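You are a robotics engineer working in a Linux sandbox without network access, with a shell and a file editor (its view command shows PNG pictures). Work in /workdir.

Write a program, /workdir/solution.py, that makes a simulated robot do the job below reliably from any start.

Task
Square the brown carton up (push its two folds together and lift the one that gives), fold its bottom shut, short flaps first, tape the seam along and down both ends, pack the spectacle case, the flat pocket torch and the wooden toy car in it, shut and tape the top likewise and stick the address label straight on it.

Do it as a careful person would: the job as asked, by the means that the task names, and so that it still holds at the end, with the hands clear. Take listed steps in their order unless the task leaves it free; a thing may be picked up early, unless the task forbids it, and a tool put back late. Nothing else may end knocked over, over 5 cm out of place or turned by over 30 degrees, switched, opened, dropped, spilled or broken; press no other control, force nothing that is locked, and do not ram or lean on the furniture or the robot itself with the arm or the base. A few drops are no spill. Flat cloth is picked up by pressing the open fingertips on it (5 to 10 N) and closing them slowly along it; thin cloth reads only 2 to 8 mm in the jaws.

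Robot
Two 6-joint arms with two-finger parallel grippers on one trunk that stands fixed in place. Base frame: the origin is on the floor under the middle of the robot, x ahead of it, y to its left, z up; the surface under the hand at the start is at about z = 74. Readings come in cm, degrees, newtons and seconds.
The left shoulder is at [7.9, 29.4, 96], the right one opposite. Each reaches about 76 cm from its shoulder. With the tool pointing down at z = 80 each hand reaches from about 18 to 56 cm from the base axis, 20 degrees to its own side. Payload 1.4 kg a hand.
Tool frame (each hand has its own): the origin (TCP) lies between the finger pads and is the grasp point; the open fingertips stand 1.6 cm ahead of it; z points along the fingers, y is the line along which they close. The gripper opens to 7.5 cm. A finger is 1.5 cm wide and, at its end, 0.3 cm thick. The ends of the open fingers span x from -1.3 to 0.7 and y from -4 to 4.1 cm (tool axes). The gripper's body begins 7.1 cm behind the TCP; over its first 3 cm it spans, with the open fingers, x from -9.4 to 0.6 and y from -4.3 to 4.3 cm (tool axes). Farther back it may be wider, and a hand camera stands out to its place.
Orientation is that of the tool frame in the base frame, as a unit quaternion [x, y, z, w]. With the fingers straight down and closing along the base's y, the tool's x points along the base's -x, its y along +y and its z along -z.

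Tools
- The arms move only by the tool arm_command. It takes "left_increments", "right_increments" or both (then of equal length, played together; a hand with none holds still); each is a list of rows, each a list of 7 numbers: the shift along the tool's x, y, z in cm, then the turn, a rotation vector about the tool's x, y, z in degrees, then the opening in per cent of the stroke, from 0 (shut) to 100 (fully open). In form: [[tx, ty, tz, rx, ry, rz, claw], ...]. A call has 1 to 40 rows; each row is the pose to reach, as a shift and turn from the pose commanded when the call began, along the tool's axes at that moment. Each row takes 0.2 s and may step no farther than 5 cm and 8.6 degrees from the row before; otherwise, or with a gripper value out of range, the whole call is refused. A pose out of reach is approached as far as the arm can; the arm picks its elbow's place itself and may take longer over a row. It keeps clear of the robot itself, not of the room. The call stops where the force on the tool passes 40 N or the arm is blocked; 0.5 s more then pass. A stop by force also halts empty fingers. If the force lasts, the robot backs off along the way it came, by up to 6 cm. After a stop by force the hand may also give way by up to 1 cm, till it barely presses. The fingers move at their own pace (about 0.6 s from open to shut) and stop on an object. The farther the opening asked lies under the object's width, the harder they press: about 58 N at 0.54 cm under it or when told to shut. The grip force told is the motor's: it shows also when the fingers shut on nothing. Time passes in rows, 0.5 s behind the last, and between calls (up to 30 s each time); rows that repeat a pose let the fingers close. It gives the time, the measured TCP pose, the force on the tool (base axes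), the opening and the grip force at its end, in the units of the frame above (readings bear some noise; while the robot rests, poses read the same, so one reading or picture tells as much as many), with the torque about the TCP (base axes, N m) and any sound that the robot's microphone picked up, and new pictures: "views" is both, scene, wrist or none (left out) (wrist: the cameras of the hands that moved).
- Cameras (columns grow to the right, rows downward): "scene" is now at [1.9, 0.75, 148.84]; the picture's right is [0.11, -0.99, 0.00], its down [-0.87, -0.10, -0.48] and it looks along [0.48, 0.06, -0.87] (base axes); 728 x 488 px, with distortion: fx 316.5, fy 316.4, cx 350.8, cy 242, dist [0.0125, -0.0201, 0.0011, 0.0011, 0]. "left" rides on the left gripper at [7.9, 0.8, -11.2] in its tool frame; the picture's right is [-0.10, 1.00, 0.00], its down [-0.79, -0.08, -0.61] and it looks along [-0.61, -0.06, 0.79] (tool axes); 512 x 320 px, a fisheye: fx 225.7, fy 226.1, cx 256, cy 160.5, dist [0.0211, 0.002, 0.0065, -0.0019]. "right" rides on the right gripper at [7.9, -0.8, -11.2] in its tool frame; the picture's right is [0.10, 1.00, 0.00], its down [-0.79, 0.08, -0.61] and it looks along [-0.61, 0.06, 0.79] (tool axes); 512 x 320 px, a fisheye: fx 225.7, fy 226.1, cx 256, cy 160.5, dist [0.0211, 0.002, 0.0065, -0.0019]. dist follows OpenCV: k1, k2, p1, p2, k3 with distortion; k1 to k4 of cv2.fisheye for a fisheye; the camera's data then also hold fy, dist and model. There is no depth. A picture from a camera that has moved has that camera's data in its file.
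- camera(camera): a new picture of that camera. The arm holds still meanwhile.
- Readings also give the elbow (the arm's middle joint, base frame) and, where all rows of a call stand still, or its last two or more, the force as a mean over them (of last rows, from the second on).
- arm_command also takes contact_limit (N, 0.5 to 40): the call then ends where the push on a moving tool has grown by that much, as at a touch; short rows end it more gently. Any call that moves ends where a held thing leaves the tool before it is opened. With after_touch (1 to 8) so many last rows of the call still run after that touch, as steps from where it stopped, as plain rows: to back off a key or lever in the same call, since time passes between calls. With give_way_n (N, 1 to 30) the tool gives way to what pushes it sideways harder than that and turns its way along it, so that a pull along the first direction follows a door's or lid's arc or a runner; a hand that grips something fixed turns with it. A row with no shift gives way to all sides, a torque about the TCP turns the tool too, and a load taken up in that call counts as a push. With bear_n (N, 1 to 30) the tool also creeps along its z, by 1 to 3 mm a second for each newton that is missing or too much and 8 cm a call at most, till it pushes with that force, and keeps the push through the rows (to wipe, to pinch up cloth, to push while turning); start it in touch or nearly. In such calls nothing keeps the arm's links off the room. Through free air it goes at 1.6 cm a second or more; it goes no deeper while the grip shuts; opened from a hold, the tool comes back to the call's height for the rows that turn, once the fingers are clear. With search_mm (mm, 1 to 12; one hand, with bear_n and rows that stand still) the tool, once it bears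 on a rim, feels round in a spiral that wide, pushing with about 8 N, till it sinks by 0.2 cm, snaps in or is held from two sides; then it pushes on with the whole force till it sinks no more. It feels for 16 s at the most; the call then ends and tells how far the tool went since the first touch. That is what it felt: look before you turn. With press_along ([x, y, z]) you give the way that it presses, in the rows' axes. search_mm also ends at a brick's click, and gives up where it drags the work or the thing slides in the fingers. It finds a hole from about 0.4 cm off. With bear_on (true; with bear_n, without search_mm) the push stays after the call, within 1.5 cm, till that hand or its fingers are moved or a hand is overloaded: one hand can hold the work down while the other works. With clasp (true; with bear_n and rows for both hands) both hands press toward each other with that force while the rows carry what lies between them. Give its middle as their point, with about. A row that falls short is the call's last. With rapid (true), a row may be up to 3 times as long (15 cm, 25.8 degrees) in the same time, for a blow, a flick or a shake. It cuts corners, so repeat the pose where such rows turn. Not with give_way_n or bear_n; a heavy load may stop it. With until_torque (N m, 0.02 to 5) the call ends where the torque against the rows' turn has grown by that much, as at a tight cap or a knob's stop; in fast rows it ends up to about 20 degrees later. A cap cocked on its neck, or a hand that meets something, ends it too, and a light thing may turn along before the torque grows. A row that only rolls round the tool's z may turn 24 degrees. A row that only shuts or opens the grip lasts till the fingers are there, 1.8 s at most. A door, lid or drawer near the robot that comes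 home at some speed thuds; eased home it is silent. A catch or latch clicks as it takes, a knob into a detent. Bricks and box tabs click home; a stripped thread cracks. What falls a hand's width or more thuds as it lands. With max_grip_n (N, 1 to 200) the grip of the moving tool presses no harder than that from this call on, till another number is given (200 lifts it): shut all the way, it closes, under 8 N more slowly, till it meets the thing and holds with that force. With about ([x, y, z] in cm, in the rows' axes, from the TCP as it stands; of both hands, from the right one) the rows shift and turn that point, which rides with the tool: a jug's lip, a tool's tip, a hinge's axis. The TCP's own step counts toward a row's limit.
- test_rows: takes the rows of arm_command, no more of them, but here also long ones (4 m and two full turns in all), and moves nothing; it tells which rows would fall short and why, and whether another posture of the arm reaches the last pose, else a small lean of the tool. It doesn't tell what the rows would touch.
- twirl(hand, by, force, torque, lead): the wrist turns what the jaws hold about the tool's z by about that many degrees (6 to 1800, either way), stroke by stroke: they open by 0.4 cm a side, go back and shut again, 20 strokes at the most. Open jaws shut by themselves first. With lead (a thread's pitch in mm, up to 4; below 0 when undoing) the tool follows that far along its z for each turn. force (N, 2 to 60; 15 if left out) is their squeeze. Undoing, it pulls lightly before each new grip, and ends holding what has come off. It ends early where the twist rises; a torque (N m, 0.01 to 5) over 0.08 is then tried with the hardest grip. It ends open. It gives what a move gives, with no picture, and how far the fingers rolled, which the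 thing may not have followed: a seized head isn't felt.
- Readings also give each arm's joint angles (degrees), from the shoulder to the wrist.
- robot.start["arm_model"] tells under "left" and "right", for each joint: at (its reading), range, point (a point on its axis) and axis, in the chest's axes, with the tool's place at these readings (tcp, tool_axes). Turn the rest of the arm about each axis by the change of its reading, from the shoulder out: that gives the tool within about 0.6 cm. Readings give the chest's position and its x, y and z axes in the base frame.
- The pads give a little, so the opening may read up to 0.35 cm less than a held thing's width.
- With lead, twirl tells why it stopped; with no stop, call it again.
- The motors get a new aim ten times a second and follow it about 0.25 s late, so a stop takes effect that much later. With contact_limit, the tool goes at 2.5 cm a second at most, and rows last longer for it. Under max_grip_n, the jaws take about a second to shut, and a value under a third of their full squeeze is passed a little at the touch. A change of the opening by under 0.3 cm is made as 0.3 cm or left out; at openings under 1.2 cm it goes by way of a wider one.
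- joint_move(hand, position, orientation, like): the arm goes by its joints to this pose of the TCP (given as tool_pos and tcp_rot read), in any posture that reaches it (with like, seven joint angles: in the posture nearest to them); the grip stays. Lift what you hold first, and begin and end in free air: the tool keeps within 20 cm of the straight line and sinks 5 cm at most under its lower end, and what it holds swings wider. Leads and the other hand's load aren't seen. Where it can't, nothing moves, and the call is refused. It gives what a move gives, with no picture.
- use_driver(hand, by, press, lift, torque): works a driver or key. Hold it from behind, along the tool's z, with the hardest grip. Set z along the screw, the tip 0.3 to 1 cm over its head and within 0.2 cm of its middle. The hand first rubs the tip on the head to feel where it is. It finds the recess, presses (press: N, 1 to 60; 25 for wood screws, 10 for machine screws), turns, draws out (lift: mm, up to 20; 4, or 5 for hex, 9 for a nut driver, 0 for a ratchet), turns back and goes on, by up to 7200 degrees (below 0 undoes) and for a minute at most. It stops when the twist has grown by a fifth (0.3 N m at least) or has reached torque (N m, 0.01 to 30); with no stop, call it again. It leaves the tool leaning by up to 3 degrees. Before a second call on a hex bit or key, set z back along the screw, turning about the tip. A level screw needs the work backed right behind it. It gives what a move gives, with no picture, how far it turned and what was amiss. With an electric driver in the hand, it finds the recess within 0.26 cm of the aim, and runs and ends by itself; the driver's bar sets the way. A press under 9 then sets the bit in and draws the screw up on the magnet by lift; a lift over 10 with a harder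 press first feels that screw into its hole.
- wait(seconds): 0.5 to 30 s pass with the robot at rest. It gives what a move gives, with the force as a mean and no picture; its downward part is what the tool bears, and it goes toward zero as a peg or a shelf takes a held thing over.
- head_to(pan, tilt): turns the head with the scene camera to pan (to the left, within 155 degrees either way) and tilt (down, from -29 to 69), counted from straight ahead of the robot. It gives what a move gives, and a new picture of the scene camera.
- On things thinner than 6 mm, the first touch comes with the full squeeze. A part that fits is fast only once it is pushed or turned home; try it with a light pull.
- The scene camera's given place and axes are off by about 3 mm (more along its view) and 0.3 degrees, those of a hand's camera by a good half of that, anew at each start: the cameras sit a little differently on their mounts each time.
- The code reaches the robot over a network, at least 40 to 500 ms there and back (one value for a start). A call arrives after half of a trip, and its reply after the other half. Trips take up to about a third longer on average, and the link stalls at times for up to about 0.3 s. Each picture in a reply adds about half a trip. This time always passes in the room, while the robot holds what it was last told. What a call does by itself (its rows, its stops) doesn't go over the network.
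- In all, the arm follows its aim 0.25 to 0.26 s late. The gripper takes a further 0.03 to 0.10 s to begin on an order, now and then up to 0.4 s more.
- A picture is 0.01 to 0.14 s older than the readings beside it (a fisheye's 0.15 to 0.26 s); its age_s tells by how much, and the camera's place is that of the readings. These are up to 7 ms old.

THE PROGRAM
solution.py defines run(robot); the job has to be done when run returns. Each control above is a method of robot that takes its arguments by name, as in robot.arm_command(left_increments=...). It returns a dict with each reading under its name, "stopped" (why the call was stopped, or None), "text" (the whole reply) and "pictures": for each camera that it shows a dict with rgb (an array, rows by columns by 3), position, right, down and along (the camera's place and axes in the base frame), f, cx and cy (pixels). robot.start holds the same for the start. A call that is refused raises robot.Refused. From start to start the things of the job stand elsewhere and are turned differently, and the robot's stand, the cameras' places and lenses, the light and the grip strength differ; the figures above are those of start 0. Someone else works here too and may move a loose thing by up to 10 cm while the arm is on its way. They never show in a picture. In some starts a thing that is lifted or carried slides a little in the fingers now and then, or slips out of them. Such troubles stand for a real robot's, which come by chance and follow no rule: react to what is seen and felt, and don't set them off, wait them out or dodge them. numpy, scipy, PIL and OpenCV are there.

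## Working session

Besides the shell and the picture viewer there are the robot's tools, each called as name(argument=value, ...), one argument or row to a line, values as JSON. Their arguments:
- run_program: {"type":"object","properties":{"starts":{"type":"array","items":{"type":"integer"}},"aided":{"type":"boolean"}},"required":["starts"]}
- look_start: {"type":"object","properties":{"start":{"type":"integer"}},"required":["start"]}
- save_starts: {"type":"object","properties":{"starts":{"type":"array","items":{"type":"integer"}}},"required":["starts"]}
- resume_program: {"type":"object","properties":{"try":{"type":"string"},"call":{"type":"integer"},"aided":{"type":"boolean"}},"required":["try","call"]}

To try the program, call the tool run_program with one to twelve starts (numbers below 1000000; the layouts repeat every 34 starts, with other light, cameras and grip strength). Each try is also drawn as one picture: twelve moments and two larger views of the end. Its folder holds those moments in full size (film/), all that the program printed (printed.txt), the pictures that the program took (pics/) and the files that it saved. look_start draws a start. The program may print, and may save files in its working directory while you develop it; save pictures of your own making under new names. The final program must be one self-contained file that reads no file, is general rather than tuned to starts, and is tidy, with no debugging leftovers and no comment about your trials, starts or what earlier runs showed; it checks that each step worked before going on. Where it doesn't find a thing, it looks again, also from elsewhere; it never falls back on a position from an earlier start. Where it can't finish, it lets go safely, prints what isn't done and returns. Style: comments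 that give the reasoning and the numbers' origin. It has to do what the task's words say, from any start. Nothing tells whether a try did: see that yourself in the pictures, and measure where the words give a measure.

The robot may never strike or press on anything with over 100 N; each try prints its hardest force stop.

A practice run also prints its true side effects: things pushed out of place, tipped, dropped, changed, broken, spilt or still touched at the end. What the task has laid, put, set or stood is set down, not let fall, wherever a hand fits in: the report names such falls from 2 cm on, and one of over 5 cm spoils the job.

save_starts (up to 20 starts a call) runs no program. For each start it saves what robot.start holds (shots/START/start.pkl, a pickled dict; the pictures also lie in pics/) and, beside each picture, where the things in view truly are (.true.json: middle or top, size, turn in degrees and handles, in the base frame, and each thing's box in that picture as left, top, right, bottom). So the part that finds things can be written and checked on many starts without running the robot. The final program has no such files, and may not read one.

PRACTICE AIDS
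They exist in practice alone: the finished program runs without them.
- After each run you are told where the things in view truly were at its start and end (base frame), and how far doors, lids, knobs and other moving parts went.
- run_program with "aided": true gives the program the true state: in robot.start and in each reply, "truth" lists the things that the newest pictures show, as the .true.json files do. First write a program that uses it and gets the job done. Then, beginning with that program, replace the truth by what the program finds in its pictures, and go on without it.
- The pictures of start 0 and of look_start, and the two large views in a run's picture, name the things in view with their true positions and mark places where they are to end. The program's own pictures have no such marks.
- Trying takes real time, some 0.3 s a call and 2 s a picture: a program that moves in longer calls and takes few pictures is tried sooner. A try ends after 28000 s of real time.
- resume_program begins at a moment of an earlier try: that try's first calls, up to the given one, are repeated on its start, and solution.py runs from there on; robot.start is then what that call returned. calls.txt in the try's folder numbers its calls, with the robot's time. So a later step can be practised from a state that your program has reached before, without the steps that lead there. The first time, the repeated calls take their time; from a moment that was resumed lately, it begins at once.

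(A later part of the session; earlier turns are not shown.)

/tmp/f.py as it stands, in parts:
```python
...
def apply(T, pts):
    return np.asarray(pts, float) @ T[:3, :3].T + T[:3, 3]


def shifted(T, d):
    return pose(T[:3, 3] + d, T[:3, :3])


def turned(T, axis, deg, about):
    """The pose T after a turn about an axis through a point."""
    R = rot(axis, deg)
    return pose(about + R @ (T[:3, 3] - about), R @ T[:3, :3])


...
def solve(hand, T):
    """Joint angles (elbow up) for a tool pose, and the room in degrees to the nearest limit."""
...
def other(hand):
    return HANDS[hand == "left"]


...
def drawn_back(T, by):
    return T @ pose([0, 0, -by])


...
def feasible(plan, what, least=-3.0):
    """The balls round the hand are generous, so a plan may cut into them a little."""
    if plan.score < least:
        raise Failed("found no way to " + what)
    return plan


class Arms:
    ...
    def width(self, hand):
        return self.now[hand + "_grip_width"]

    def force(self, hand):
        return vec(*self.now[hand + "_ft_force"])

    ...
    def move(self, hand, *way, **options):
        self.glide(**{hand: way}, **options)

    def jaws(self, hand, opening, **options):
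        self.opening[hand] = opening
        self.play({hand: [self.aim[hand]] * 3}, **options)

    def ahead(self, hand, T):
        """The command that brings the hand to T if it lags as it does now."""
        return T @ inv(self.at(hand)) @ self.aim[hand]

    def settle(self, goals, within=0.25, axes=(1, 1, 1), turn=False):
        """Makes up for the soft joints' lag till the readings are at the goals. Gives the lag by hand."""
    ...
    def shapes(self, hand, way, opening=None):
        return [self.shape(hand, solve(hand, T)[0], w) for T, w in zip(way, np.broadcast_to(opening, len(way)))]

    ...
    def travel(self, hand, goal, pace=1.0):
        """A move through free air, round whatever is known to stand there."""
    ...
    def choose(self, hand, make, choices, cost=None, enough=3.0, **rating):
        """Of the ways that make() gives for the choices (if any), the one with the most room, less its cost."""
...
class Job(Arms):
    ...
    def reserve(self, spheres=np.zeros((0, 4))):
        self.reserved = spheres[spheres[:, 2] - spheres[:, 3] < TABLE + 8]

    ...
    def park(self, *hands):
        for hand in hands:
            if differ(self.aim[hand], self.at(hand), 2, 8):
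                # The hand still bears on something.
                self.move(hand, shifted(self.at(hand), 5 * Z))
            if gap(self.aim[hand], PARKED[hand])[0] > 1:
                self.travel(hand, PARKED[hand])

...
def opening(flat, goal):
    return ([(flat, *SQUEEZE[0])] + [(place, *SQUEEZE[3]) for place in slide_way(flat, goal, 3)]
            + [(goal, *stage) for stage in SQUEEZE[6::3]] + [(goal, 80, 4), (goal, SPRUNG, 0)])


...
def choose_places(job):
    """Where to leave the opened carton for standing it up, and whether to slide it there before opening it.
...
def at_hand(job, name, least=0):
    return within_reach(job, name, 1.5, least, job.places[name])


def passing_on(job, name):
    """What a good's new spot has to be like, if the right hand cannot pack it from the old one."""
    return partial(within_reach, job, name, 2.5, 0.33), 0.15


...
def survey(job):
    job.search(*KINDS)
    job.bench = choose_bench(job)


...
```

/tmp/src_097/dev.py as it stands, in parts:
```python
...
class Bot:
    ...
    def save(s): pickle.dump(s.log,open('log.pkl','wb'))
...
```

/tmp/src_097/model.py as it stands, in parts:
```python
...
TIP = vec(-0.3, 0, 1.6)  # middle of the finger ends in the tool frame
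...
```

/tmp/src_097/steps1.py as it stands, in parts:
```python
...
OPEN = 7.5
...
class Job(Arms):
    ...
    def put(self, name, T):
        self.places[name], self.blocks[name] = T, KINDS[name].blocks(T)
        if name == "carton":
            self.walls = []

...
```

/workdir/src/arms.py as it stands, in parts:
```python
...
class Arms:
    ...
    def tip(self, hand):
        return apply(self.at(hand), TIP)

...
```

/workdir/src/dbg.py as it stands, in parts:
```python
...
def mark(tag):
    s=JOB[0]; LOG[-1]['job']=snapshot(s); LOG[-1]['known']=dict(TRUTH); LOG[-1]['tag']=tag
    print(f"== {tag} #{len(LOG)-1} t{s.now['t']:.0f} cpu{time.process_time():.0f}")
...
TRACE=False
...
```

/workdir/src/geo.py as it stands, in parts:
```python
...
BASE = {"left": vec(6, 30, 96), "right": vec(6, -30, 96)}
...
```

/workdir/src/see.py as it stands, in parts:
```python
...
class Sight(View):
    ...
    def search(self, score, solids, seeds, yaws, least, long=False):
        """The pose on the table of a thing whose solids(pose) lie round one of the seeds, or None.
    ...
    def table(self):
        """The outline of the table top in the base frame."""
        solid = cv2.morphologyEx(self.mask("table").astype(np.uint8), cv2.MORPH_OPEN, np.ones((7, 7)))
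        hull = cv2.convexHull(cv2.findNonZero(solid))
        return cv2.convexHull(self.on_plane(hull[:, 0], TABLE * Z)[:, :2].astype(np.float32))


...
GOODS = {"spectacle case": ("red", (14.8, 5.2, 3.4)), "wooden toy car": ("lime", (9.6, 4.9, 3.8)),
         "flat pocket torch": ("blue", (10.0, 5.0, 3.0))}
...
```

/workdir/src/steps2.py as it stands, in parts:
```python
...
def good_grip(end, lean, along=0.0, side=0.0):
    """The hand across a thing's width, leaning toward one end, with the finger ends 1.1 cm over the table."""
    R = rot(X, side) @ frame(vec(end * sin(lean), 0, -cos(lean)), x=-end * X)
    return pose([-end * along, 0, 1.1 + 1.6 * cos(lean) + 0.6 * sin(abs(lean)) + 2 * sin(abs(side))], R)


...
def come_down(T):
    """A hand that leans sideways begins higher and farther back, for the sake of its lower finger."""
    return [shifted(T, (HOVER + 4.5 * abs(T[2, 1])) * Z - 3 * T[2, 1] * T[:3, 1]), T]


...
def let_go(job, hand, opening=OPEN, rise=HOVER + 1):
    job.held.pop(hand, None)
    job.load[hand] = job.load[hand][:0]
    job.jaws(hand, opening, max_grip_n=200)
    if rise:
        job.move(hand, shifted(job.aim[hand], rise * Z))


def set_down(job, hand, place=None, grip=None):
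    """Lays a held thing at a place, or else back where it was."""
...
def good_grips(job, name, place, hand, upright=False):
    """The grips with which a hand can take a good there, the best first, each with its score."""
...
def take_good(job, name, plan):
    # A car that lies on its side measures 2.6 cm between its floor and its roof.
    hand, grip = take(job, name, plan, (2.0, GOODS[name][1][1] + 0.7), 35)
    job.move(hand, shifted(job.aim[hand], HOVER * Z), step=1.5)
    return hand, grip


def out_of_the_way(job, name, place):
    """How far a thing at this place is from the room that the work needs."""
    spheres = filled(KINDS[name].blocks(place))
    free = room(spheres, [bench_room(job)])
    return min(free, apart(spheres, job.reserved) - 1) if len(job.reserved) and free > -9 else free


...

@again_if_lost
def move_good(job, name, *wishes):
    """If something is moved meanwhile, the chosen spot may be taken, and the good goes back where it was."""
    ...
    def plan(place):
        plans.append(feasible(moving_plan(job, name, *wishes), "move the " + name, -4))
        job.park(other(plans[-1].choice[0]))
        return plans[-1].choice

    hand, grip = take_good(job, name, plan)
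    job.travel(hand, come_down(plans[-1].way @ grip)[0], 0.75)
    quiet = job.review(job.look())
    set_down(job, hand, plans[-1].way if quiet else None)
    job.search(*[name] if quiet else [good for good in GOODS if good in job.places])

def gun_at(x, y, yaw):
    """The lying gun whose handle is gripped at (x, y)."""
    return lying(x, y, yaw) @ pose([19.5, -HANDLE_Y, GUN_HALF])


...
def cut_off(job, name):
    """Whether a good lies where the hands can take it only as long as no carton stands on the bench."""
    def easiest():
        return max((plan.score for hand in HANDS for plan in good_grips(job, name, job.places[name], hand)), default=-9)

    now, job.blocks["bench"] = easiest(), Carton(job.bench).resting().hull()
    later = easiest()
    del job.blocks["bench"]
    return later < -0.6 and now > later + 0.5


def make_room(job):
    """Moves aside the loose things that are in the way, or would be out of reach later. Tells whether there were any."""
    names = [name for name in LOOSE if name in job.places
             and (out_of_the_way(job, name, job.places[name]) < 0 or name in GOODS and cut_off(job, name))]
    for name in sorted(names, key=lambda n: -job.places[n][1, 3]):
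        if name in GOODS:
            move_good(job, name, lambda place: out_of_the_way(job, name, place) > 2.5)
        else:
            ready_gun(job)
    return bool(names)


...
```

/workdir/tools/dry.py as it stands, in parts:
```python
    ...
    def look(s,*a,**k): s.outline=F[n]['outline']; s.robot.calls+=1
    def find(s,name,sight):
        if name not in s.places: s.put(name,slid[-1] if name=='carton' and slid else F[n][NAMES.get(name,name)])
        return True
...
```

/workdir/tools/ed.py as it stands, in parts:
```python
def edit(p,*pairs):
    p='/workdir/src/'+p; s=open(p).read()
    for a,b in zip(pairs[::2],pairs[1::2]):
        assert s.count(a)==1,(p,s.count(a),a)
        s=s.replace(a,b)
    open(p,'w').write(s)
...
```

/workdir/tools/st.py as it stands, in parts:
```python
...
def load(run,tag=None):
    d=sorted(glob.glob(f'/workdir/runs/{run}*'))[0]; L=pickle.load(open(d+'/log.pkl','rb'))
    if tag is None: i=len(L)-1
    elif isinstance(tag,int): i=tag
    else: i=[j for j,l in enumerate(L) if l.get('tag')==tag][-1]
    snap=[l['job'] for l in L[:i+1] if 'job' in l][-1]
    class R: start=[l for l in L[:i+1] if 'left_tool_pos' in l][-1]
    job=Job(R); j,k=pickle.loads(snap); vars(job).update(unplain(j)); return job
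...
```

```bash
cd /workdir; cat > /tmp/e.py <<'EOF'
exec(open('/workdir/tools/ed.py').read())
edit('steps2.py','''@again_if_lost
def move_good(job, name, *wishes):''','''def far_off(job, name):
    """Whether a good is beyond the reach of both hands, leaning as far as their cameras allow."""
    place, along = job.places[name], GOODS[name][1][0] / 2 - 2
    return all(math.dist(place[:2, 3], BASE[hand][:2]) > 58 and solve(hand, place @ good_grip(end, 50, along, side))[1] < -3
               for hand in HANDS for end in (1, -1) for side in (0, -12, 12))


def draw_nearer(job, name):
    """A hand that takes only the upper half of a good's near end can lean more, and gains 5 cm. That grip does not lift
    the good, but it draws it along the table."""
    def way(end, lean, side):
        grip = shifted(good_grip(end, lean, GOODS[name][1][0] / 2 - 1, side), 0.13 * (lean - 50) * Z)
        return come_down(place @ grip) + [shifted(place @ grip, -9 * end * place[:3, 0])]

    place, reserved = job.places[name], job.reserved
    plans = {hand: job.choose(hand, way, [(1, -1), (54, 57, 60), (0, -12, 12)], opening=OPEN, skip=GOODS) for hand in HANDS}
    hand = max(HANDS, key=lambda h: plans[h].score)
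    over, goal, end = feasible(plans[hand], "reach the " + name, -6).way
    job.reserve(np.vstack([reserved, *job.shapes(hand, [goal, end], OPEN)]))
    for good in GOODS:
        if good != name and good in job.places and out_of_the_way(job, good, job.places[good]) < 0:
            move_aside(job, good)
    job.reserve(reserved)
    job.park(other(hand))
    job.opening[hand] = OPEN
    job.travel(hand, over)
    job.find(name, job.look(hand))
    # The hand's camera looks so flat that only its bearing is to be trusted.
    aside = np.clip((job.places[name] - place)[:3, 3] @ place[:3, 1], -2.5, 2.5) * place[:3, 1]
    if TRACE: print("   draw", hand, plans[hand].score, plans[hand].choice, (job.places[name] - place)[:3, 3].round(1))
    job.settle({hand: shifted(over, aside)}, turn=True)
    job.move(hand, job.ahead(hand, shifted(goal, aside)), step=1)
    job.jaws(hand, 0, max_grip_n=35)
    if TRACE: print("   drawn", job.width(hand), job.tip(hand).round(1), apply(goal, TIP).round(1), job.force(hand)); job.look(hand); job.look()
    with contextlib.suppress(Slipped):
        job.move(hand, shifted(job.aim[hand], (end - goal)[:3, 3]), step=0.8)
    let_go(job, hand)
    job.search(name)


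@again_if_lost
def move_good(job, name, *wishes):''','''        return plans[-1].choice

    hand, grip = take_good(job, name, plan)''','''        return plans[-1].choice

    for _ in range(3):
        if far_off(job, name):
            draw_nearer(job, name)
    hand, grip = take_good(job, name, plan)''','''def gun_at(x, y, yaw):''','''def move_aside(job, name):
    move_good(job, name, lambda place: out_of_the_way(job, name, place) > 2.5)


def gun_at(x, y, yaw):''','''            move_good(job, name, lambda place: out_of_the_way(job, name, place) > 2.5)
        else:''','''            move_aside(job, name)
        else:''','''    return later < -0.6 and now > later + 0.5''','''    return later < -0.6 and (now > later + 0.5 or far_off(job, name))''')
EOF
python3 /tmp/e.py; cat > src/e56.py <<'EOF'
def main(job):
    global TRACE; TRACE=1; KEEP['plans']=1
    survey(job); torch,car='flat pocket torch','wooden toy car'
    def tell(n): job.look(); print(n,TRUTH.get(n),job.places[n][:2,3].round(1))
    if job.places[torch][0,3]>68:
        choose_places(job)
        for k in range(3):
            if not make_room(job): break
        tell(torch); mark('made')
        job.reserve()
        if not at_hand(job,torch,-1): move_good(job,torch,*passing_on(job,torch))
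        tell(torch)
    else:
        move_good(job,car,lambda p: 38<p[0,3]<46 and 10<p[1,3]<30 and abs(p[0,0])>.8)
        hand,grip=take_good(job,car,lambda p:('left',good_grips(job,car,p,'left',upright=True)[0].way))
        P=job.held[hand][2]; T=P@grip
        s=max((1,-1),key=lambda s:solve(hand,shifted(turned(T,P[:3,0],s*62),2.6*Z))[1])
        job.move(hand,turned(job.aim[hand],P[:3,0],s*62)); job.move(hand,shifted(turned(T,P[:3,0],s*62),2.8*Z),step=1)
        job.held.clear(); job.load[hand]=job.load[hand][:0]; job.jaws(hand,6.5); job.move(hand,shifted(drawn_back(job.aim[hand],6),2*Z))
        job.put(car,P); job.search(car); tell(car)
        move_good(job,car,*passing_on(job,car)); tell(car)
        take_good(job,car,lambda p:('right',good_grips(job,car,p,'right',upright=True)[0].way)); print('width',job.width('right')); set_down(job,'right'); tell(car)
EOF
./build e40 >/dev/null; time LIM=-0.8 ./py tools/dry.py -h 5 32; ./build e56
```

```text
5: cpu 8 46 -23 -57 moves 2 | 32: cpu 38 46 -23 -57 moves 8 open 51 -30 -86 -> 47 -30 -119
reach the flat pocket torch r reach@1 => 5:-1.8 5:-1.8 5:-1.8 
margin right draw_nearer => 5:-2.2 5:-2.2 5:-2.2 5:-2.2 5:-2.2 5:-2.2 
move the flat pocket torch None -  => 5:-99.0 
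FAILED Failed('found no way to move the flat pocket torch') ve_aside:1491', 'move_good:1483', 'take_good:1389' => 5 
move the flat pocket torch  => 32:-1.0 
margin left off_flap => 32:-2.0 
real	0m38.693s
user	0m46.309s
sys	0m0.068s
```

```bash
cd /workdir; cat > /tmp/e.py <<'EOF'
exec(open('/workdir/tools/ed.py').read())
edit('steps2.py','''    let_go(job, hand)
    job.search(name)


@again''','''    let_go(job, hand)
    job.put(name, shifted(place, (end - goal)[:3, 3]))
    job.search(name)


@again''')
EOF
python3 /tmp/e.py; ./build e56
```

```text
(no output)
```

run_program(
  starts=[5,39,73,270,262,1],
  aided=true,
)

```text
start 5: the program ran to its end; ended at 120 s after 58 calls; force stops 0; side effects: none; picture: runs/098_start5/film.png
truly, at the start (base frame, cm): brown carton middle [51.8, -16.7, 74.2], turned -87.0 degrees; spectacle case middle [55.2, 6.1, 75.7], turned -89.0 degrees; brown carton inside top [47.4, -16.9, 82.3], turned -87.0 degrees; flat pocket torch middle [75.2, -2.9, 75.5], turned 169.0 degrees; wooden toy car middle [41.9, 2.9, 75.9], turned 164.0 degrees; address label middle [73.0, 8.7, 81.5], turned -92.0 degrees; brown carton left bottom flap middle [42.9, -14.2, 74.8], turned to 0.0 degrees (shut 90.0, open 0.0); brown carton front bottom flap middle [42.7, -17.2, 74.2], turned to 0.0 degrees (shut 90.0, open 0.0); brown carton back bottom flap middle [43.7, -33.2, 75.1], turned to 0.0 degrees (shut 90.0, open 0.0); brown carton left wall middle [51.6, -13.7, 74.8], turned to 2.0 degrees (shut 90.0, open 0.0); brown carton back wall middle [52.8, -32.6, 75.1], turned to 178.0 degrees (shut 90.0, open 0.0); brown carton left top flap middle [60.4, -13.1, 74.8], turned to 0.0 degrees (shut 90.0, open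 0.0); brown carton front top flap middle [60.9, -16.1, 74.2], turned to 0.0 degrees (shut 90.0, open 0.0); brown carton back top flap middle [61.9, -32.1, 75.1], turned to 0.0 degrees (shut 90.0, open 0.0)
truly, at the end (base frame, cm): brown carton middle [51.8, -16.7, 74.2], turned -87.0 degrees; spectacle case middle [58.6, 10.7, 75.7], turned -2.0 degrees; brown carton inside top [47.4, -16.9, 82.3], turned -87.0 degrees; wooden toy car middle [40.2, 5.0, 75.9], turned -143.0 degrees; brown carton left top flap middle [60.4, -13.1, 74.8], turned to 0.0 degrees (shut 90.0, open 0.0); brown carton front top flap middle [60.9, -16.1, 74.2], turned to 0.0 degrees (shut 90.0, open 0.0); brown carton left wall middle [51.6, -13.7, 74.8], turned to 2.0 degrees (shut 90.0, open 0.0); brown carton left bottom flap middle [42.9, -14.2, 74.8], turned to 0.0 degrees (shut 90.0, open 0.0); brown carton front bottom flap middle [42.7, -17.2, 74.2], turned to 0.0 degrees (shut 90.0, open 0.0); brown carton back top flap middle [61.9, -32.1, 75.1], turned to 0.0 degrees (shut 90.0, open 0.0); carton leaflet middle [81.3, -33.0, 87.3], turned -97.0 degrees; brown carton back wall middle [52.8, -32.6, 75.1], turned to 178.0 degrees (shut 90.0, open 0.0); brown carton back bottom flap middle [43.7, -33.2, 75.1], turned to 0.0 degrees (shut 90.0, open 0.0); brown carton right bottom flap middle [44.2, -36.2, 74.5], turned to -0.0 degrees (shut 90.0, open 0.0)
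truly, parts that move: brown carton left bottom flap turns from 90 (shut) to 0 (open) degrees: 0 at the start, 0 to 0 on the way, 0 at the end; brown carton front bottom flap turns from 90 (shut) to 0 (open) degrees: 0 at the start, 0 to 0 on the way, 0 at the end; brown carton back bottom flap turns from 90 (shut) to 0 (open) degrees: 0 at the start, 0 to 0 on the way, 0 at the end; brown carton left wall turns from 90 (shut) to 0 (open) degrees: 2 at the start, 2 to 2 on the way, 2 at the end; brown carton back wall turns from 90 (shut) to 0 (open) degrees: 178 at the start, 178 to 178 on the way, 178 at the end; brown carton left top flap turns from 90 (shut) to 0 (open) degrees: 0 at the start, 0 to 0 on the way, 0 at the end; brown carton front top flap turns from 90 (shut) to 0 (open) degrees: 0 at the start, 0 to 0 on the way, 0 at the end; brown carton back top flap turns from 90 (shut) to 0 (open) degrees: 0 at the start, 0 to 0 on the way, 0 at the end

start 39: the program ran to its end; ended at 191 s after 90 calls; force stops 0; side effects: none; picture: runs/098_start39/film.png
truly, at the start (base frame, cm): spectacle case middle [55.2, 6.1, 75.7], turned -89.0 degrees; brown carton inside top [47.4, -16.9, 82.3], turned -87.0 degrees; flat pocket torch middle [75.2, -2.9, 75.5], turned 169.0 degrees; wooden toy car middle [41.9, 2.9, 75.9], turned 164.0 degrees; address label middle [73.0, 8.7, 81.5], turned -92.0 degrees; brown carton left bottom flap middle [42.9, -14.2, 74.8], turned to 0.0 degrees (shut 90.0, open 0.0); brown carton front bottom flap middle [42.7, -17.2, 74.2], turned to 0.0 degrees (shut 90.0, open 0.0); brown carton back bottom flap middle [43.7, -33.2, 75.1], turned to 0.0 degrees (shut 90.0, open 0.0); brown carton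 left wall middle [51.6, -13.7, 74.8], turned to 2.0 degrees (shut 90.0, open 0.0); brown carton back wall middle [52.8, -32.6, 75.1], turned to 178.0 degrees (shut 90.0, open 0.0); brown carton left top flap middle [60.4, -13.1, 74.8], turned to 0.0 degrees (shut 90.0, open 0.0)
truly, at the end (base frame, cm): brown carton middle [51.8, -16.7, 74.2], turned -87.0 degrees; spectacle case middle [58.8, 10.1, 75.7], turned 7.0 degrees; brown carton inside top [47.4, -16.9, 82.3], turned -87.0 degrees; wooden toy car middle [39.9, 4.8, 75.9], turned -146.0 degrees
truly, parts that move: brown carton left bottom flap turns from 90 (shut) to 0 (open) degrees: 0 at the start, 0 to 0 on the way, 0 at the end; brown carton front bottom flap turns from 90 (shut) to 0 (open) degrees: 0 at the start, 0 to 0 on the way, 0 at the end; brown carton back bottom flap turns from 90 (shut) to 0 (open) degrees: 0 at the start, 0 to 0 on the way, 0 at the end; brown carton left wall turns from 90 (shut) to 0 (open) degrees: 2 at the start, 2 to 2 on the way, 2 at the end; brown carton back wall turns from 90 (shut) to 0 (open) degrees: 178 at the start, 178 to 178 on the way, 178 at the end; brown carton left top flap turns from 90 (shut) to 0 (open) degrees: 0 at the start, 0 to 0 on the way, 0 at the end; brown carton front top flap turns from 90 (shut) to 0 (open) degrees: 0 at the start, 0 to 0 on the way, 0 at the end; brown carton back top flap turns from 90 (shut) to 0 (open) degrees: 0 at the start, 0 to 0 on the way, 0 at the end

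start 73: the program ran to its end; ended at 122 s after 59 calls; force stops 0; side effects: none; picture: runs/098_start73/film.png
truly, at the start (base frame, cm): brown carton middle [51.8, -16.7, 74.2], turned -87.0 degrees; spectacle case middle [55.2, 6.1, 75.7], turned -89.0 degrees; brown carton inside top [47.4, -16.9, 82.3], turned -87.0 degrees; flat pocket torch middle [75.2, -2.9, 75.5], turned 169.0 degrees; wooden toy car middle [41.9, 2.9, 75.9], turned 164.0 degrees; address label middle [73.0, 8.7, 81.5], turned -92.0 degrees; brown carton left bottom flap middle [42.9, -14.2, 74.8], turned to 0.0 degrees (shut 90.0, open 0.0); brown carton front bottom flap middle [42.7, -17.2, 74.2], turned to 0.0 degrees (shut 90.0, open 0.0); brown carton back bottom flap middle [43.7, -33.2, 75.1], turned to 0.0 degrees (shut 90.0, open 0.0); brown carton left wall middle [51.6, -13.7, 74.8], turned to 2.0 degrees (shut 90.0, open 0.0); brown carton back wall middle [52.8, -32.6, 75.1], turned to 178.0 degrees (shut 90.0, open 0.0); brown carton left top flap middle [60.4, -13.1, 74.8], turned to 0.0 degrees (shut 90.0, open 0.0); brown carton front top flap middle [60.9, -16.1, 74.2], turned to 0.0 degrees (shut 90.0, open 0.0); brown carton back top flap middle [61.9, -32.1, 75.1], turned to 0.0 degrees (shut 90.0, open 0.0)
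truly, at the end (base frame, cm): brown carton middle [51.8, -16.7, 74.2], turned -87.0 degrees; spectacle case middle [58.2, 11.3, 75.7], turned -7.0 degrees; brown carton inside top [47.4, -16.9, 82.3], turned -87.0 degrees; wooden toy car middle [40.7, 4.7, 75.9], turned -145.0 degrees; brown carton left top flap middle [60.4, -13.1, 74.8], turned to 0.0 degrees (shut 90.0, open 0.0); brown carton front top flap middle [60.9, -16.1, 74.2], turned to 0.0 degrees (shut 90.0, open 0.0); brown carton left wall middle [51.6, -13.7, 74.8], turned to 2.0 degrees (shut 90.0, open 0.0); carton leaflet middle [81.3, -33.0, 87.3], turned -97.0 degrees; brown carton left bottom flap middle [42.9, -14.2, 74.8], turned to 0.0 degrees (shut 90.0, open 0.0); brown carton back top flap middle [61.9, -32.1, 75.1], turned to 0.0 degrees (shut 90.0, open 0.0); brown carton front bottom flap middle [42.7, -17.2, 74.2], turned to 0.0 degrees (shut 90.0, open 0.0); brown carton back wall middle [52.8, -32.6, 75.1], turned to 178.0 degrees (shut 90.0, open 0.0); brown carton back bottom flap middle [43.7, -33.2, 75.1], turned to 0.0 degrees (shut 90.0, open 0.0)
truly, parts that move: brown carton left bottom flap turns from 90 (shut) to 0 (open) degrees: 0 at the start, 0 to 0 on the way, 0 at the end; brown carton front bottom flap turns from 90 (shut) to 0 (open) degrees: 0 at the start, 0 to 0 on the way, 0 at the end; brown carton back bottom flap turns from 90 (shut) to 0 (open) degrees: 0 at the start, 0 to 0 on the way, 0 at the end; brown carton left wall turns from 90 (shut) to 0 (open) degrees: 2 at the start, 2 to 2 on the way, 2 at the end; brown carton back wall turns from 90 (shut) to 0 (open) degrees: 178 at the start, 178 to 178 on the way, 178 at the end; brown carton left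 top flap turns from 90 (shut) to 0 (open) degrees: 0 at the start, 0 to 0 on the way, 0 at the end; brown carton front top flap turns from 90 (shut) to 0 (open) degrees: 0 at the start, 0 to 0 on the way, 0 at the end; brown carton back top flap turns from 90 (shut) to 0 (open) degrees: 0 at the start, 0 to 0 on the way, 0 at the end

start 270: the program ran to its end; ended at 141 s after 74 calls; force stops 0; side effects: none; picture: runs/098_start270/film.png
truly, at the start (base frame, cm): brown carton middle [51.9, -22.8, 74.2], turned -88.0 degrees; spectacle case middle [47.7, 3.1, 75.7], turned -125.0 degrees; brown carton inside top [47.4, -23.0, 82.3], turned -88.0 degrees; flat pocket torch middle [71.0, -21.0, 75.5], turned 137.0 degrees; wooden toy car middle [36.2, -2.2, 75.9], turned 99.0 degrees; address label middle [75.4, 1.1, 81.5], turned -80.0 degrees; brown carton left bottom flap middle [43.0, -20.2, 74.8], turned to 0.0 degrees (shut 90.0, open 0.0); brown carton front bottom flap middle [42.8, -23.2, 74.2], turned to 0.0 degrees (shut 90.0, open 0.0); brown carton back bottom flap middle [43.5, -39.2, 75.1], turned to 0.0 degrees (shut 90.0, open 0.0); brown carton left wall middle [51.8, -19.8, 74.8], turned to 2.0 degrees (shut 90.0, open 0.0); brown carton back wall middle [52.6, -38.8, 75.1], turned to 178.0 degrees (shut 90.0, open 0.0); brown carton left top flap middle [60.5, -19.5, 74.8], turned to 0.0 degrees (shut 90.0, open 0.0); brown carton front top flap middle [61.0, -22.4, 74.2], turned to 0.0 degrees (shut 90.0, open 0.0); brown carton back top flap middle [61.7, -38.4, 75.1], turned to 0.0 degrees (shut 90.0, open 0.0)
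truly, at the end (base frame, cm): brown carton middle [51.9, -22.8, 74.2], turned -88.0 degrees; spectacle case middle [45.9, 8.5, 75.7], turned -180.0 degrees; flat pocket torch middle [39.7, -6.4, 75.5], turned 149.0 degrees; wooden toy car middle [37.1, 17.3, 75.9], turned 89.0 degrees; address label middle [75.4, 1.1, 81.5], turned -80.0 degrees
truly, parts that move: brown carton left bottom flap turns from 90 (shut) to 0 (open) degrees: 0 at the start, 0 to 0 on the way, 0 at the end; brown carton front bottom flap turns from 90 (shut) to 0 (open) degrees: 0 at the start, 0 to 0 on the way, 0 at the end; brown carton back bottom flap turns from 90 (shut) to 0 (open) degrees: 0 at the start, 0 to 0 on the way, 0 at the end; brown carton left wall turns from 90 (shut) to 0 (open) degrees: 2 at the start, 2 to 2 on the way, 2 at the end; brown carton back wall turns from 90 (shut) to 0 (open) degrees: 178 at the start, 178 to 178 on the way, 178 at the end; brown carton left top flap turns from 90 (shut) to 0 (open) degrees: 0 at the start, 0 to 0 on the way, 0 at the end; brown carton front top flap turns from 90 (shut) to 0 (open) degrees: 0 at the start, 0 to 0 on the way, 0 at the end; brown carton back top flap turns from 90 (shut) to 0 (open) degrees: 0 at the start, 0 to 0 on the way, 0 at the end

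start 262: the program ran to its end; ended at 50 s after 29 calls; force stops 0; side effects: lost car is still touched; picture: runs/098_start262/film.png
truly, at the start (base frame, cm): brown carton middle [52.0, -17.0, 74.2], turned -90.0 degrees; spectacle case middle [55.7, 23.6, 75.7], turned -130.0 degrees; brown carton inside top [47.5, -17.0, 82.3], turned -90.0 degrees; flat pocket torch middle [56.4, 1.4, 75.5], turned -152.0 degrees; wooden toy car middle [37.8, 12.6, 75.9], turned 51.0 degrees; address label middle [71.5, 8.0, 81.5], turned -90.0 degrees; brown carton left bottom flap middle [43.3, -14.0, 74.8], turned to 0.0 degrees (shut 90.0, open 0.0); brown carton front bottom flap middle [42.9, -17.0, 74.2], turned to 0.0 degrees (shut 90.0, open 0.0); brown carton back bottom flap middle [42.9, -33.0, 75.1], turned to 0.0 degrees (shut 90.0, open 0.0); brown carton left wall middle [52.0, -14.0, 74.8], turned to 2.0 degrees (shut 90.0, open 0.0); brown carton back wall middle [52.0, -33.0, 75.1], turned to 178.0 degrees (shut 90.0, open 0.0); brown carton left top flap middle [60.7, -14.0, 74.8], turned to 0.0 degrees (shut 90.0, open 0.0); brown carton front top flap middle [61.1, -17.0, 74.2], turned to 0.0 degrees (shut 90.0, open 0.0); brown carton back top flap middle [61.1, -33.0, 75.1], turned to 0.0 degrees (shut 90.0, open 0.0)
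truly, at the end (base frame, cm): spectacle case middle [55.7, 23.6, 75.7], turned -130.0 degrees; brown carton inside top [47.5, -17.0, 82.3], turned -90.0 degrees; flat pocket torch middle [56.4, 1.4, 75.5], turned -152.0 degrees; wooden toy car middle [40.1, 6.0, 80.0], turned -2.0 degrees; brown carton left bottom flap middle [43.3, -14.0, 74.8], turned to 0.0 degrees (shut 90.0, open 0.0); brown carton left wall middle [52.0, -14.0, 74.8], turned to 2.0 degrees (shut 90.0, open 0.0); brown carton front bottom flap middle [42.9, -17.0, 74.2], turned to 0.0 degrees (shut 90.0, open 0.0); brown carton left top flap middle [60.7, -14.0, 74.8], turned to 0.0 degrees (shut 90.0, open 0.0); brown carton back bottom flap middle [42.9, -33.0, 75.1], turned to 0.0 degrees (shut 90.0, open 0.0); brown carton back wall middle [52.0, -33.0, 75.1], turned to 178.0 degrees (shut 90.0, open 0.0); brown carton right bottom flap middle [43.2, -36.0, 74.5], turned to -0.0 degrees (shut 90.0, open 0.0); brown carton back top flap middle [61.1, -33.0, 75.1], turned to 0.0 degrees (shut 90.0, open 0.0)
truly, parts that move: brown carton left bottom flap turns from 90 (shut) to 0 (open) degrees: 0 at the start, 0 to 0 on the way, 0 at the end; brown carton front bottom flap turns from 90 (shut) to 0 (open) degrees: 0 at the start, 0 to 0 on the way, 0 at the end; brown carton back bottom flap turns from 90 (shut) to 0 (open) degrees: 0 at the start, 0 to 0 on the way, 0 at the end; brown carton left wall turns from 90 (shut) to 0 (open) degrees: 2 at the start, 2 to 2 on the way, 2 at the end; brown carton back wall turns from 90 (shut) to 0 (open) degrees: 178 at the start, 178 to 178 on the way, 178 at the end; brown carton left top flap turns from 90 (shut) to 0 (open) degrees: 0 at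 the start, 0 to 0 on the way, 0 at the end; brown carton front top flap turns from 90 (shut) to 0 (open) degrees: 0 at the start, 0 to 0 on the way, 0 at the end; brown carton back top flap turns from 90 (shut) to 0 (open) degrees: 0 at the start, 0 to 0 on the way, 0 at the end

start 1: the program ran to its end; ended at 51 s after 27 calls; force stops 0; side effects: lost car is still touched; picture: runs/098_start1/film.png
truly, at the start (base frame, cm): brown carton middle [49.8, -10.0, 74.2], turned -83.0 degrees; spectacle case middle [57.0, 23.7, 75.7], turned -165.0 degrees; brown carton inside top [45.4, -10.5, 82.3], turned -83.0 degrees; flat pocket torch middle [46.6, 11.4, 75.5], turned -27.0 degrees; wooden toy car middle [31.8, 3.1, 75.9], turned -92.0 degrees; address label middle [66.5, 7.7, 81.5], turned -64.0 degrees; brown carton front bottom flap middle [40.7, -11.1, 74.2], turned to 0.0 degrees (shut 90.0, open 0.0); brown carton back bottom flap middle [42.6, -26.9, 75.1], turned to 0.0 degrees (shut 90.0, open 0.0); brown carton left bottom flap middle [40.8, -8.0, 74.8], turned to 0.0 degrees (shut 90.0, open 0.0); brown carton back wall middle [51.7, -25.9, 75.1], turned to 178.0 degrees (shut 90.0, open 0.0); brown carton left wall middle [49.4, -7.0, 74.8], turned to 2.0 degrees (shut 90.0, open 0.0); brown carton front top flap middle [58.9, -8.9, 74.2], turned to 0.0 degrees (shut 90.0, open 0.0); brown carton left top flap middle [58.1, -6.0, 74.8], turned to 0.0 degrees (shut 90.0, open 0.0); brown carton back top flap middle [60.7, -24.8, 75.1], turned to 0.0 degrees (shut 90.0, open 0.0); label feeder middle [68.9, 8.9, 77.7], turned -64.0 degrees; blue tape gun middle [45.8, -54.8, 76.9], turned 24.0 degrees
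truly, at the end (base frame, cm): spectacle case middle [57.0, 23.7, 75.7], turned -165.0 degrees; brown carton inside top [45.4, -10.5, 82.3], turned -83.0 degrees; flat pocket torch middle [46.6, 11.4, 75.5], turned -27.0 degrees; wooden toy car middle [40.4, 24.1, 80.0], turned -29.0 degrees; brown carton left bottom flap middle [40.8, -8.0, 74.8], turned to 0.0 degrees (shut 90.0, open 0.0); brown carton left wall middle [49.4, -7.0, 74.8], turned to 2.0 degrees (shut 90.0, open 0.0); brown carton left top flap middle [58.1, -6.0, 74.8], turned to 0.0 degrees (shut 90.0, open 0.0); brown carton front bottom flap middle [40.7, -11.1, 74.2], turned to 0.0 degrees (shut 90.0, open 0.0)
truly, parts that move: brown carton front bottom flap turns from 90 (shut) to 0 (open) degrees: 0 at the start, 0 to 0 on the way, 0 at the end; brown carton back bottom flap turns from 90 (shut) to 0 (open) degrees: 0 at the start, 0 to 0 on the way, 0 at the end; brown carton left bottom flap turns from 90 (shut) to 0 (open) degrees: 0 at the start, 0 to 0 on the way, 0 at the end; brown carton back wall turns from 90 (shut) to 0 (open) degrees: 178 at the start, 178 to 178 on the way, 178 at the end; brown carton left wall turns from 90 (shut) to 0 (open) degrees: 2 at the start, 2 to 2 on the way, 2 at the end; brown carton front top flap turns from 90 (shut) to 0 (open) degrees: 0 at the start, 0 to 0 on the way, 0 at the end; brown carton left top flap turns from 90 (shut) to 0 (open) degrees: 0 at the start, 0 to 0 on the way, 0 at the end; brown carton back top flap turns from 90 (shut) to 0 (open) degrees: 0 at the start, 0 to 0 on the way, 0 at the end
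```

```bash
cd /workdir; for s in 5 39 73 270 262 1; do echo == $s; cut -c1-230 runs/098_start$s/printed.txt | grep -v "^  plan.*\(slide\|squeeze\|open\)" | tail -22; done
```

```text
== 5
   TRUTH  [51.8, -16.7, 74.2] -87.0 0 walls - - - bot - - - - top - - - -
== survey #4 t7 cpu1
  plan 1.4 move the spectacle case () left [55. 12.]
  plan 1.2 move the spectacle case () left [55. 12.]
  plan 1.2 move the spectacle case () left [55. 12.]
   TRUTH  [51.8, -16.7, 74.2] -87.0 0 walls - - - bot - - - - top - - - -
== moved spectacle case #26 t56 cpu9
  plan 2.0 move the wooden toy car () left [40.  6.]
   TRUTH  [51.8, -16.7, 74.2] -87.0 0 walls - - - bot - - - - top - - - -
== moved wooden toy car #44 t83 cpu10
  plan -1.8 reach the flat pocket torch (-1, 60, -12) r reach@1=-0.4
   draw right -1.7871157915453182 (-1, 60, -12) [0. 0. 0.]
  !! margin 48 right -1.6 [ 28.  92. -76.  18. -28.  32.] draw_nearer
  !! margin 49 right -1.6 [ 28.  92. -76.  18. -28.  32.] draw_nearer
   drawn 0.0 [72.9 -2.1 78.3] [72.8 -2.  77.6] [ 0.3 -0.3  1. ]
  plan -1.9 reach the flat pocket torch (-1, 60, 12) l label@1=-1.9
#57 t118 l [70.9  0.1 82. ] e [-0.8  0.4 -1.4] 3 F [ 4. -2. -1.] w 7.5 stopped in row 35 (left hand): the arm was blocked; the commanded pose is now the measured stopped in row 35 (left hand): the arm was blocked; the commanded po
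FAILED Stopped('a move was stopped in row 35 (left hand): the arm was blocked; the commanded pose is now the measured one') ['make_room:1665', 'move_aside:1492', 'move_good:1483', 'draw_nearer:1455', 'travel:674']
                                                                                                                                                                                                                                      
== 39
#66 t138 r [71.8 -3.6 83.5] e [-0.4 -0.8  0.1] 0 F [-0. -0.  1.] w 7.51  right hand out of reach, approached as far as the arm can: row 1 (row 1: the arm is stretched; short by 0.9 cm and 0.0 degrees)
  !! margin 67 right -6.5 [ 27.  92. -76.  18. -29.  32.] draw_nearer
#67 t140 r [71.7 -3.2 81.7] e [-0.7 -1.   3.5] 0 F [-1.  0.  1.] w 7.51  right hand out of reach, approached as far as the arm can: row 3 (row 3: the arm is stretched; short by 1.0 cm and 0.0 degrees)
  !! margin 68 right -1.5 [ 27.  87. -74.  21. -28.  31.] draw_nearer
   drawn 0.0 [73.2 -3.5 81. ] [73.9 -2.5 77.6] [0.7 0.2 0.5]
  plan -4.4 reach the flat pocket torch (-1, 60, -12) r reach@1=-1.1
  !! margin 76 right -3.9 [ 27.  86. -76.  24. -28.  31.] draw_nearer
#76 t165 r [71.9 -3.7 83.4] e [-0.2 -0.9 -0.1] 0 F [-1. -0.  1.] w 7.48  right hand out of reach, approached as far as the arm can: row 31 (row 31: the arm is stretched; short by 1.0 cm and 1.0 degrees)
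   draw right -4.372811335134145 (-1, 60, -12) [0. 0. 0.]
  !! margin 78 right -3.9 [ 27.  86. -76.  24. -28.  31.] draw_nearer
#78 t166 r [71.9 -3.6 83.4] e [-0.2 -0.8 -0. ] 1 F [ 0.  0. -0.] w 7.48  right hand out of reach, approached as far as the arm can: row 1 (row 1: the arm is stretched; short by 0.7 cm and 0.0 degrees)
  !! margin 79 right -4.4 [ 27.  86. -76.  24. -28.  31.] draw_nearer
#79 t167 r [71.7 -3.6 83.2] e [-0.4 -0.7 -0.3] 0 F [ 1. -0.  1.] w 7.48  right hand out of reach, approached as far as the arm can: row 1 (row 1: the arm is stretched; short by 0.7 cm and 0.0 degrees)
  !! margin 80 right -5.0 [ 27.  86. -76.  24. -28.  31.] draw_nearer
#80 t168 r [71.6 -3.6 83. ] e [-0.5 -0.8 -0.5] 0 F [ 3.  2. -1.] w 7.48  right hand out of reach, approached as far as the arm can: row 1 (row 1: the arm is stretched; short by 0.9 cm and 0.0 degrees)
  !! margin 81 right -5.5 [ 27.  92. -76.  18. -28.  31.] draw_nearer
#81 t170 r [71.9 -3.1 82. ] e [-0.3 -0.8  3.9] 1 F [-1.  0.  0.] w 7.48  right hand out of reach, approached as far as the arm can: row 3 (row 3: the arm is stretched; short by 0.9 cm and 0.0 degrees)
  !! margin 82 right -1.5 [ 27.  88. -76.  21. -28.  31.] draw_nearer
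   drawn 0.0 [73.2 -3.4 80.9] [73.7 -2.5 77.6] [-0.5 -1.1 -1.1]
  plan -99.0 move the flat pocket torch None -
FAILED Failed('found no way to move the flat pocket torch') ['make_room:1665', 'move_aside:1492', 'move_good:1484', 'take_good:1389', 'take:1302', 'plan:1477']
                                                                                                                                                                                                                                      
== 73
   TRUTH  [51.8, -16.7, 74.2] -87.0 0 walls - - - bot - - - - top - - - -
== survey #4 t7 cpu1
  plan 1.4 move the spectacle case () left [55. 12.]
  plan 1.2 move the spectacle case () left [55. 12.]
  plan 1.2 move the spectacle case () left [55. 12.]
   TRUTH  [51.8, -16.7, 74.2] -87.0 0 walls - - - bot - - - - top - - - -
== moved spectacle case #28 t58 cpu9
  plan 2.0 move the wooden toy car () left [40.  6.]
   TRUTH  [51.8, -16.7, 74.2] -87.0 0 walls - - - bot - - - - top - - - -
== moved wooden toy car #45 t84 cpu10
  plan -0.9 reach the flat pocket torch (-1, 60, -12) r label@1=-0.3
   draw right -0.9241533283406227 (-1, 60, -12) [0. 0. 0.]
   drawn 0.0 [72.9 -2.4 78. ] [72.7 -2.3 77.6] [-2.5 -0.9  1.3]
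  plan -2.7 reach the flat pocket torch (-1, 60, 12) l label@1=-1.8
  !! margin 58 left -3.3 [-23.  87. -76.  19.  -3. -12.] draw_nearer
#58 t118 l [72.7 -0.2 85.8] e [ 0.5 -0.1  2.4] 4 F [-1. -0. -0.] w 7.49 stopped in row 37 (left hand): the arm was blocked; the commanded pose is now the measured left hand out of reach, approached as far as the arm can: row 37 (r
FAILED Stopped('a move was stopped in row 37 (left hand): the arm was blocked; the commanded pose is now the measured one') ['make_room:1665', 'move_aside:1492', 'move_good:1483', 'draw_nearer:1455', 'travel:674']
                                                                                                                                                                                                                                      
== 270
   TRUTH  [51.9, -22.8, 74.2] -88.0 0 walls - - - bot - - - - top - - - -
== survey #4 t7 cpu1
  plan 1.9 move the spectacle case () left [46.  9.]
   TRUTH  [51.9, -22.8, 74.2] -88.0 0 walls - - - bot - - - - top - - - -
== moved spectacle case #22 t48 cpu15
  plan 1.7 move the wooden toy car () left [37. 18.]
   TRUTH  [51.9, -22.8, 74.2] -88.0 0 walls - - - bot - - - - top - - - -
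== moved wooden toy car #39 t77 cpu16
  plan -1.0 move the flat pocket torch () right [61.  6.]
   TRUTH  [51.9, -22.8, 74.2] -88.0 0 walls - - - bot - - - - top - - - -
== moved flat pocket torch #55 t108 cpu17
flat pocket torch {'name': 'flat pocket torch', 'centre': [60.9, 5.4, 75.5], 'size': [10.0, 5.0, 3.0], 'yaw': -149.0, 'tilt': 0, 'foot_top_z': [74.0, 77.0]} [60.7  5. ]
== made #56 t108 cpu17
  plan 1.2 move the flat pocket torch () right [40. -6.]
   TRUTH  [51.9, -22.8, 74.2] -88.0 0 walls - - - bot - - - - top - - - -
== moved flat pocket torch #72 t137 cpu18
flat pocket torch {'name': 'flat pocket torch', 'centre': [39.7, -6.4, 75.5], 'size': [10.0, 5.0, 3.0], 'yaw': 149.0, 'tilt': 0, 'foot_top_z': [74.0, 77.0]} [39.7 -6.7]
                                                                                                                                                                                                                                      
== 262
   TRUTH  [52.0, -17.0, 74.2] -90.0 0 walls - - - bot - - - - top - - - -
== survey #4 t8 cpu1
  plan 2.0 move the wooden toy car () left [40. 12.]
   TRUTH  [52.0, -17.0, 74.2] -90.0 0 walls - - - bot - - - - top - - - -
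== moved wooden toy car #20 t33 cpu2
FAILED TypeError("turned() missing 1 required positional argument: 'about'") ['<lambda>:3582']
                                                                                                                                                                                                                                      
== 1
   TRUTH  [49.8, -10.0, 74.2] -83.0 0 walls - - - bot - - - - top - - - -
== survey #4 t8 cpu1
  plan 1.7 move the wooden toy car () left [40. 24.]
   TRUTH  [49.8, -10.0, 74.2] -83.0 0 walls - - - bot - - - - top - - - -
== moved wooden toy car #20 t37 cpu2
FAILED TypeError("turned() missing 1 required positional argument: 'about'") ['<lambda>:3582']
                                                                                                                                                                                                                                      
```

View /workdir/runs/098_start5/film.png

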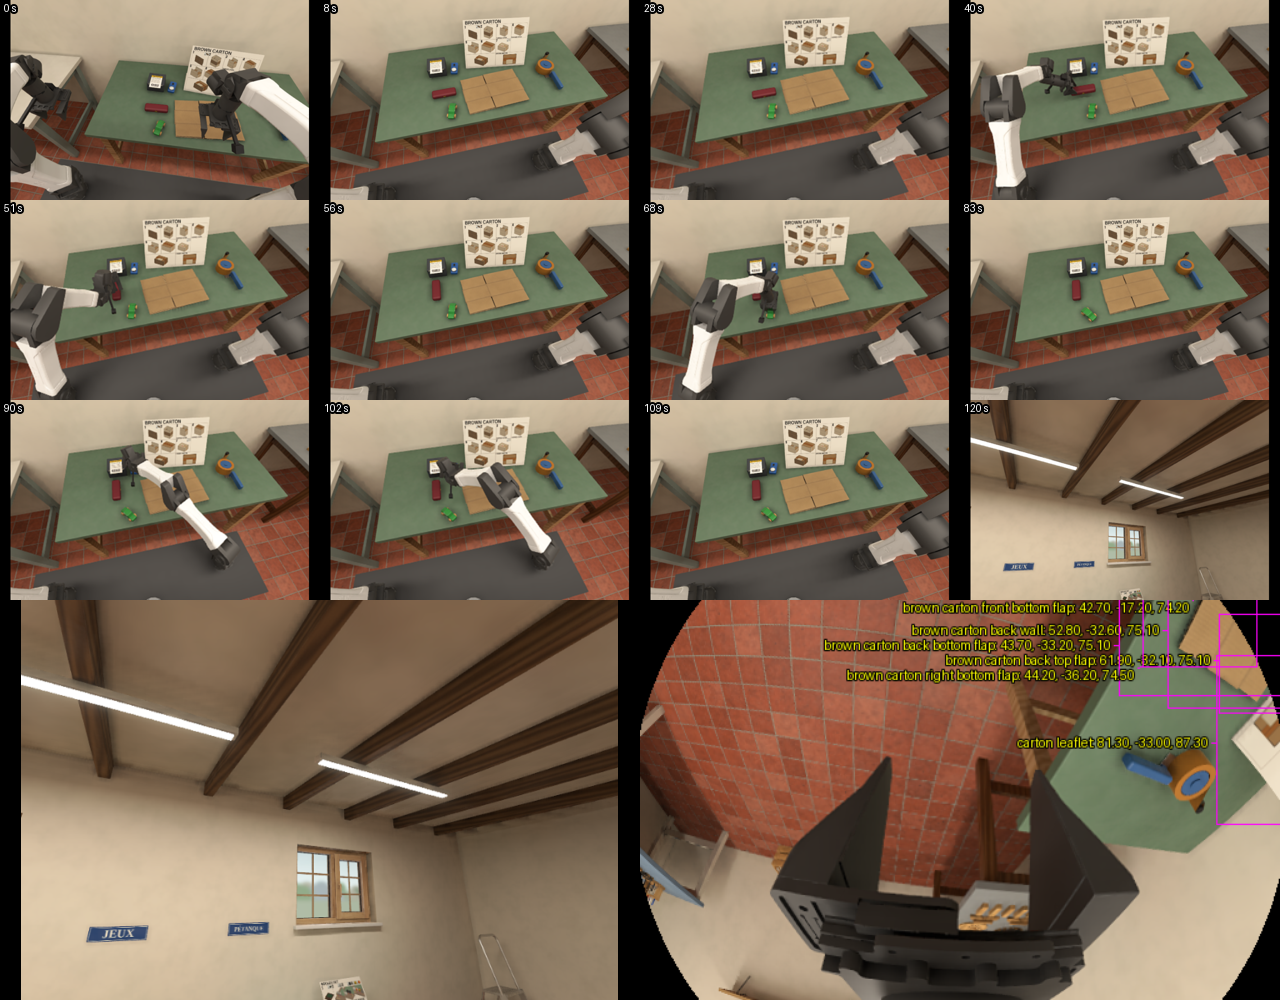

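```bash
cd /workdir; ls runs/098_start5/pics runs/098_start73/pics | grep png | tail -32 | tr '\n' ' '; python3 - <<'EOF'
import glob,os
from PIL import Image, ImageDraw
m=Image.new('RGB',(1536,960))
for r,s in enumerate((5,73,39)):
    fs=[f for f in sorted(glob.glob(f'/workdir/runs/098_start{s}/pics/*_right.png')) if '000' not in os.path.basename(f)][:2]
    sc=[f for f in sorted(glob.glob(f'/workdir/runs/098_start{s}/pics/*_scene.png')) if os.path.basename(f)>os.path.basename(fs[1])][0]
    for c,f in enumerate(fs+[sc]):
        im=Image.open(f).convert('RGB')
        if c==2: im=im.crop((230,110,390,210)).resize((512,320),Image.BICUBIC)
        m.paste(im,(c*512,r*320)); ImageDraw.Draw(m).text((c*512+3,r*320+3),f'{s} '+os.path.basename(f),fill='yellow')
m.save('/tmp/m.png')
EOF
```

```text
032_scene.png 033_scene.png 036_left.png 045_scene.png 053_scene.png 054_scene.png 057_right.png 062_right.png 063_scene.png 070_scene.png 073_scene.png 000_left.png 000_right.png 000_scene.png 004_scene.png 005_scene.png 008_left.png 010_left.png 013_scene.png 016_left.png 026_scene.png 035_scene.png 036_scene.png 039_left.png 047_scene.png 055_scene.png 056_scene.png 059_right.png 064_right.png 065_scene.png 072_scene.png 075_scene.png 
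```

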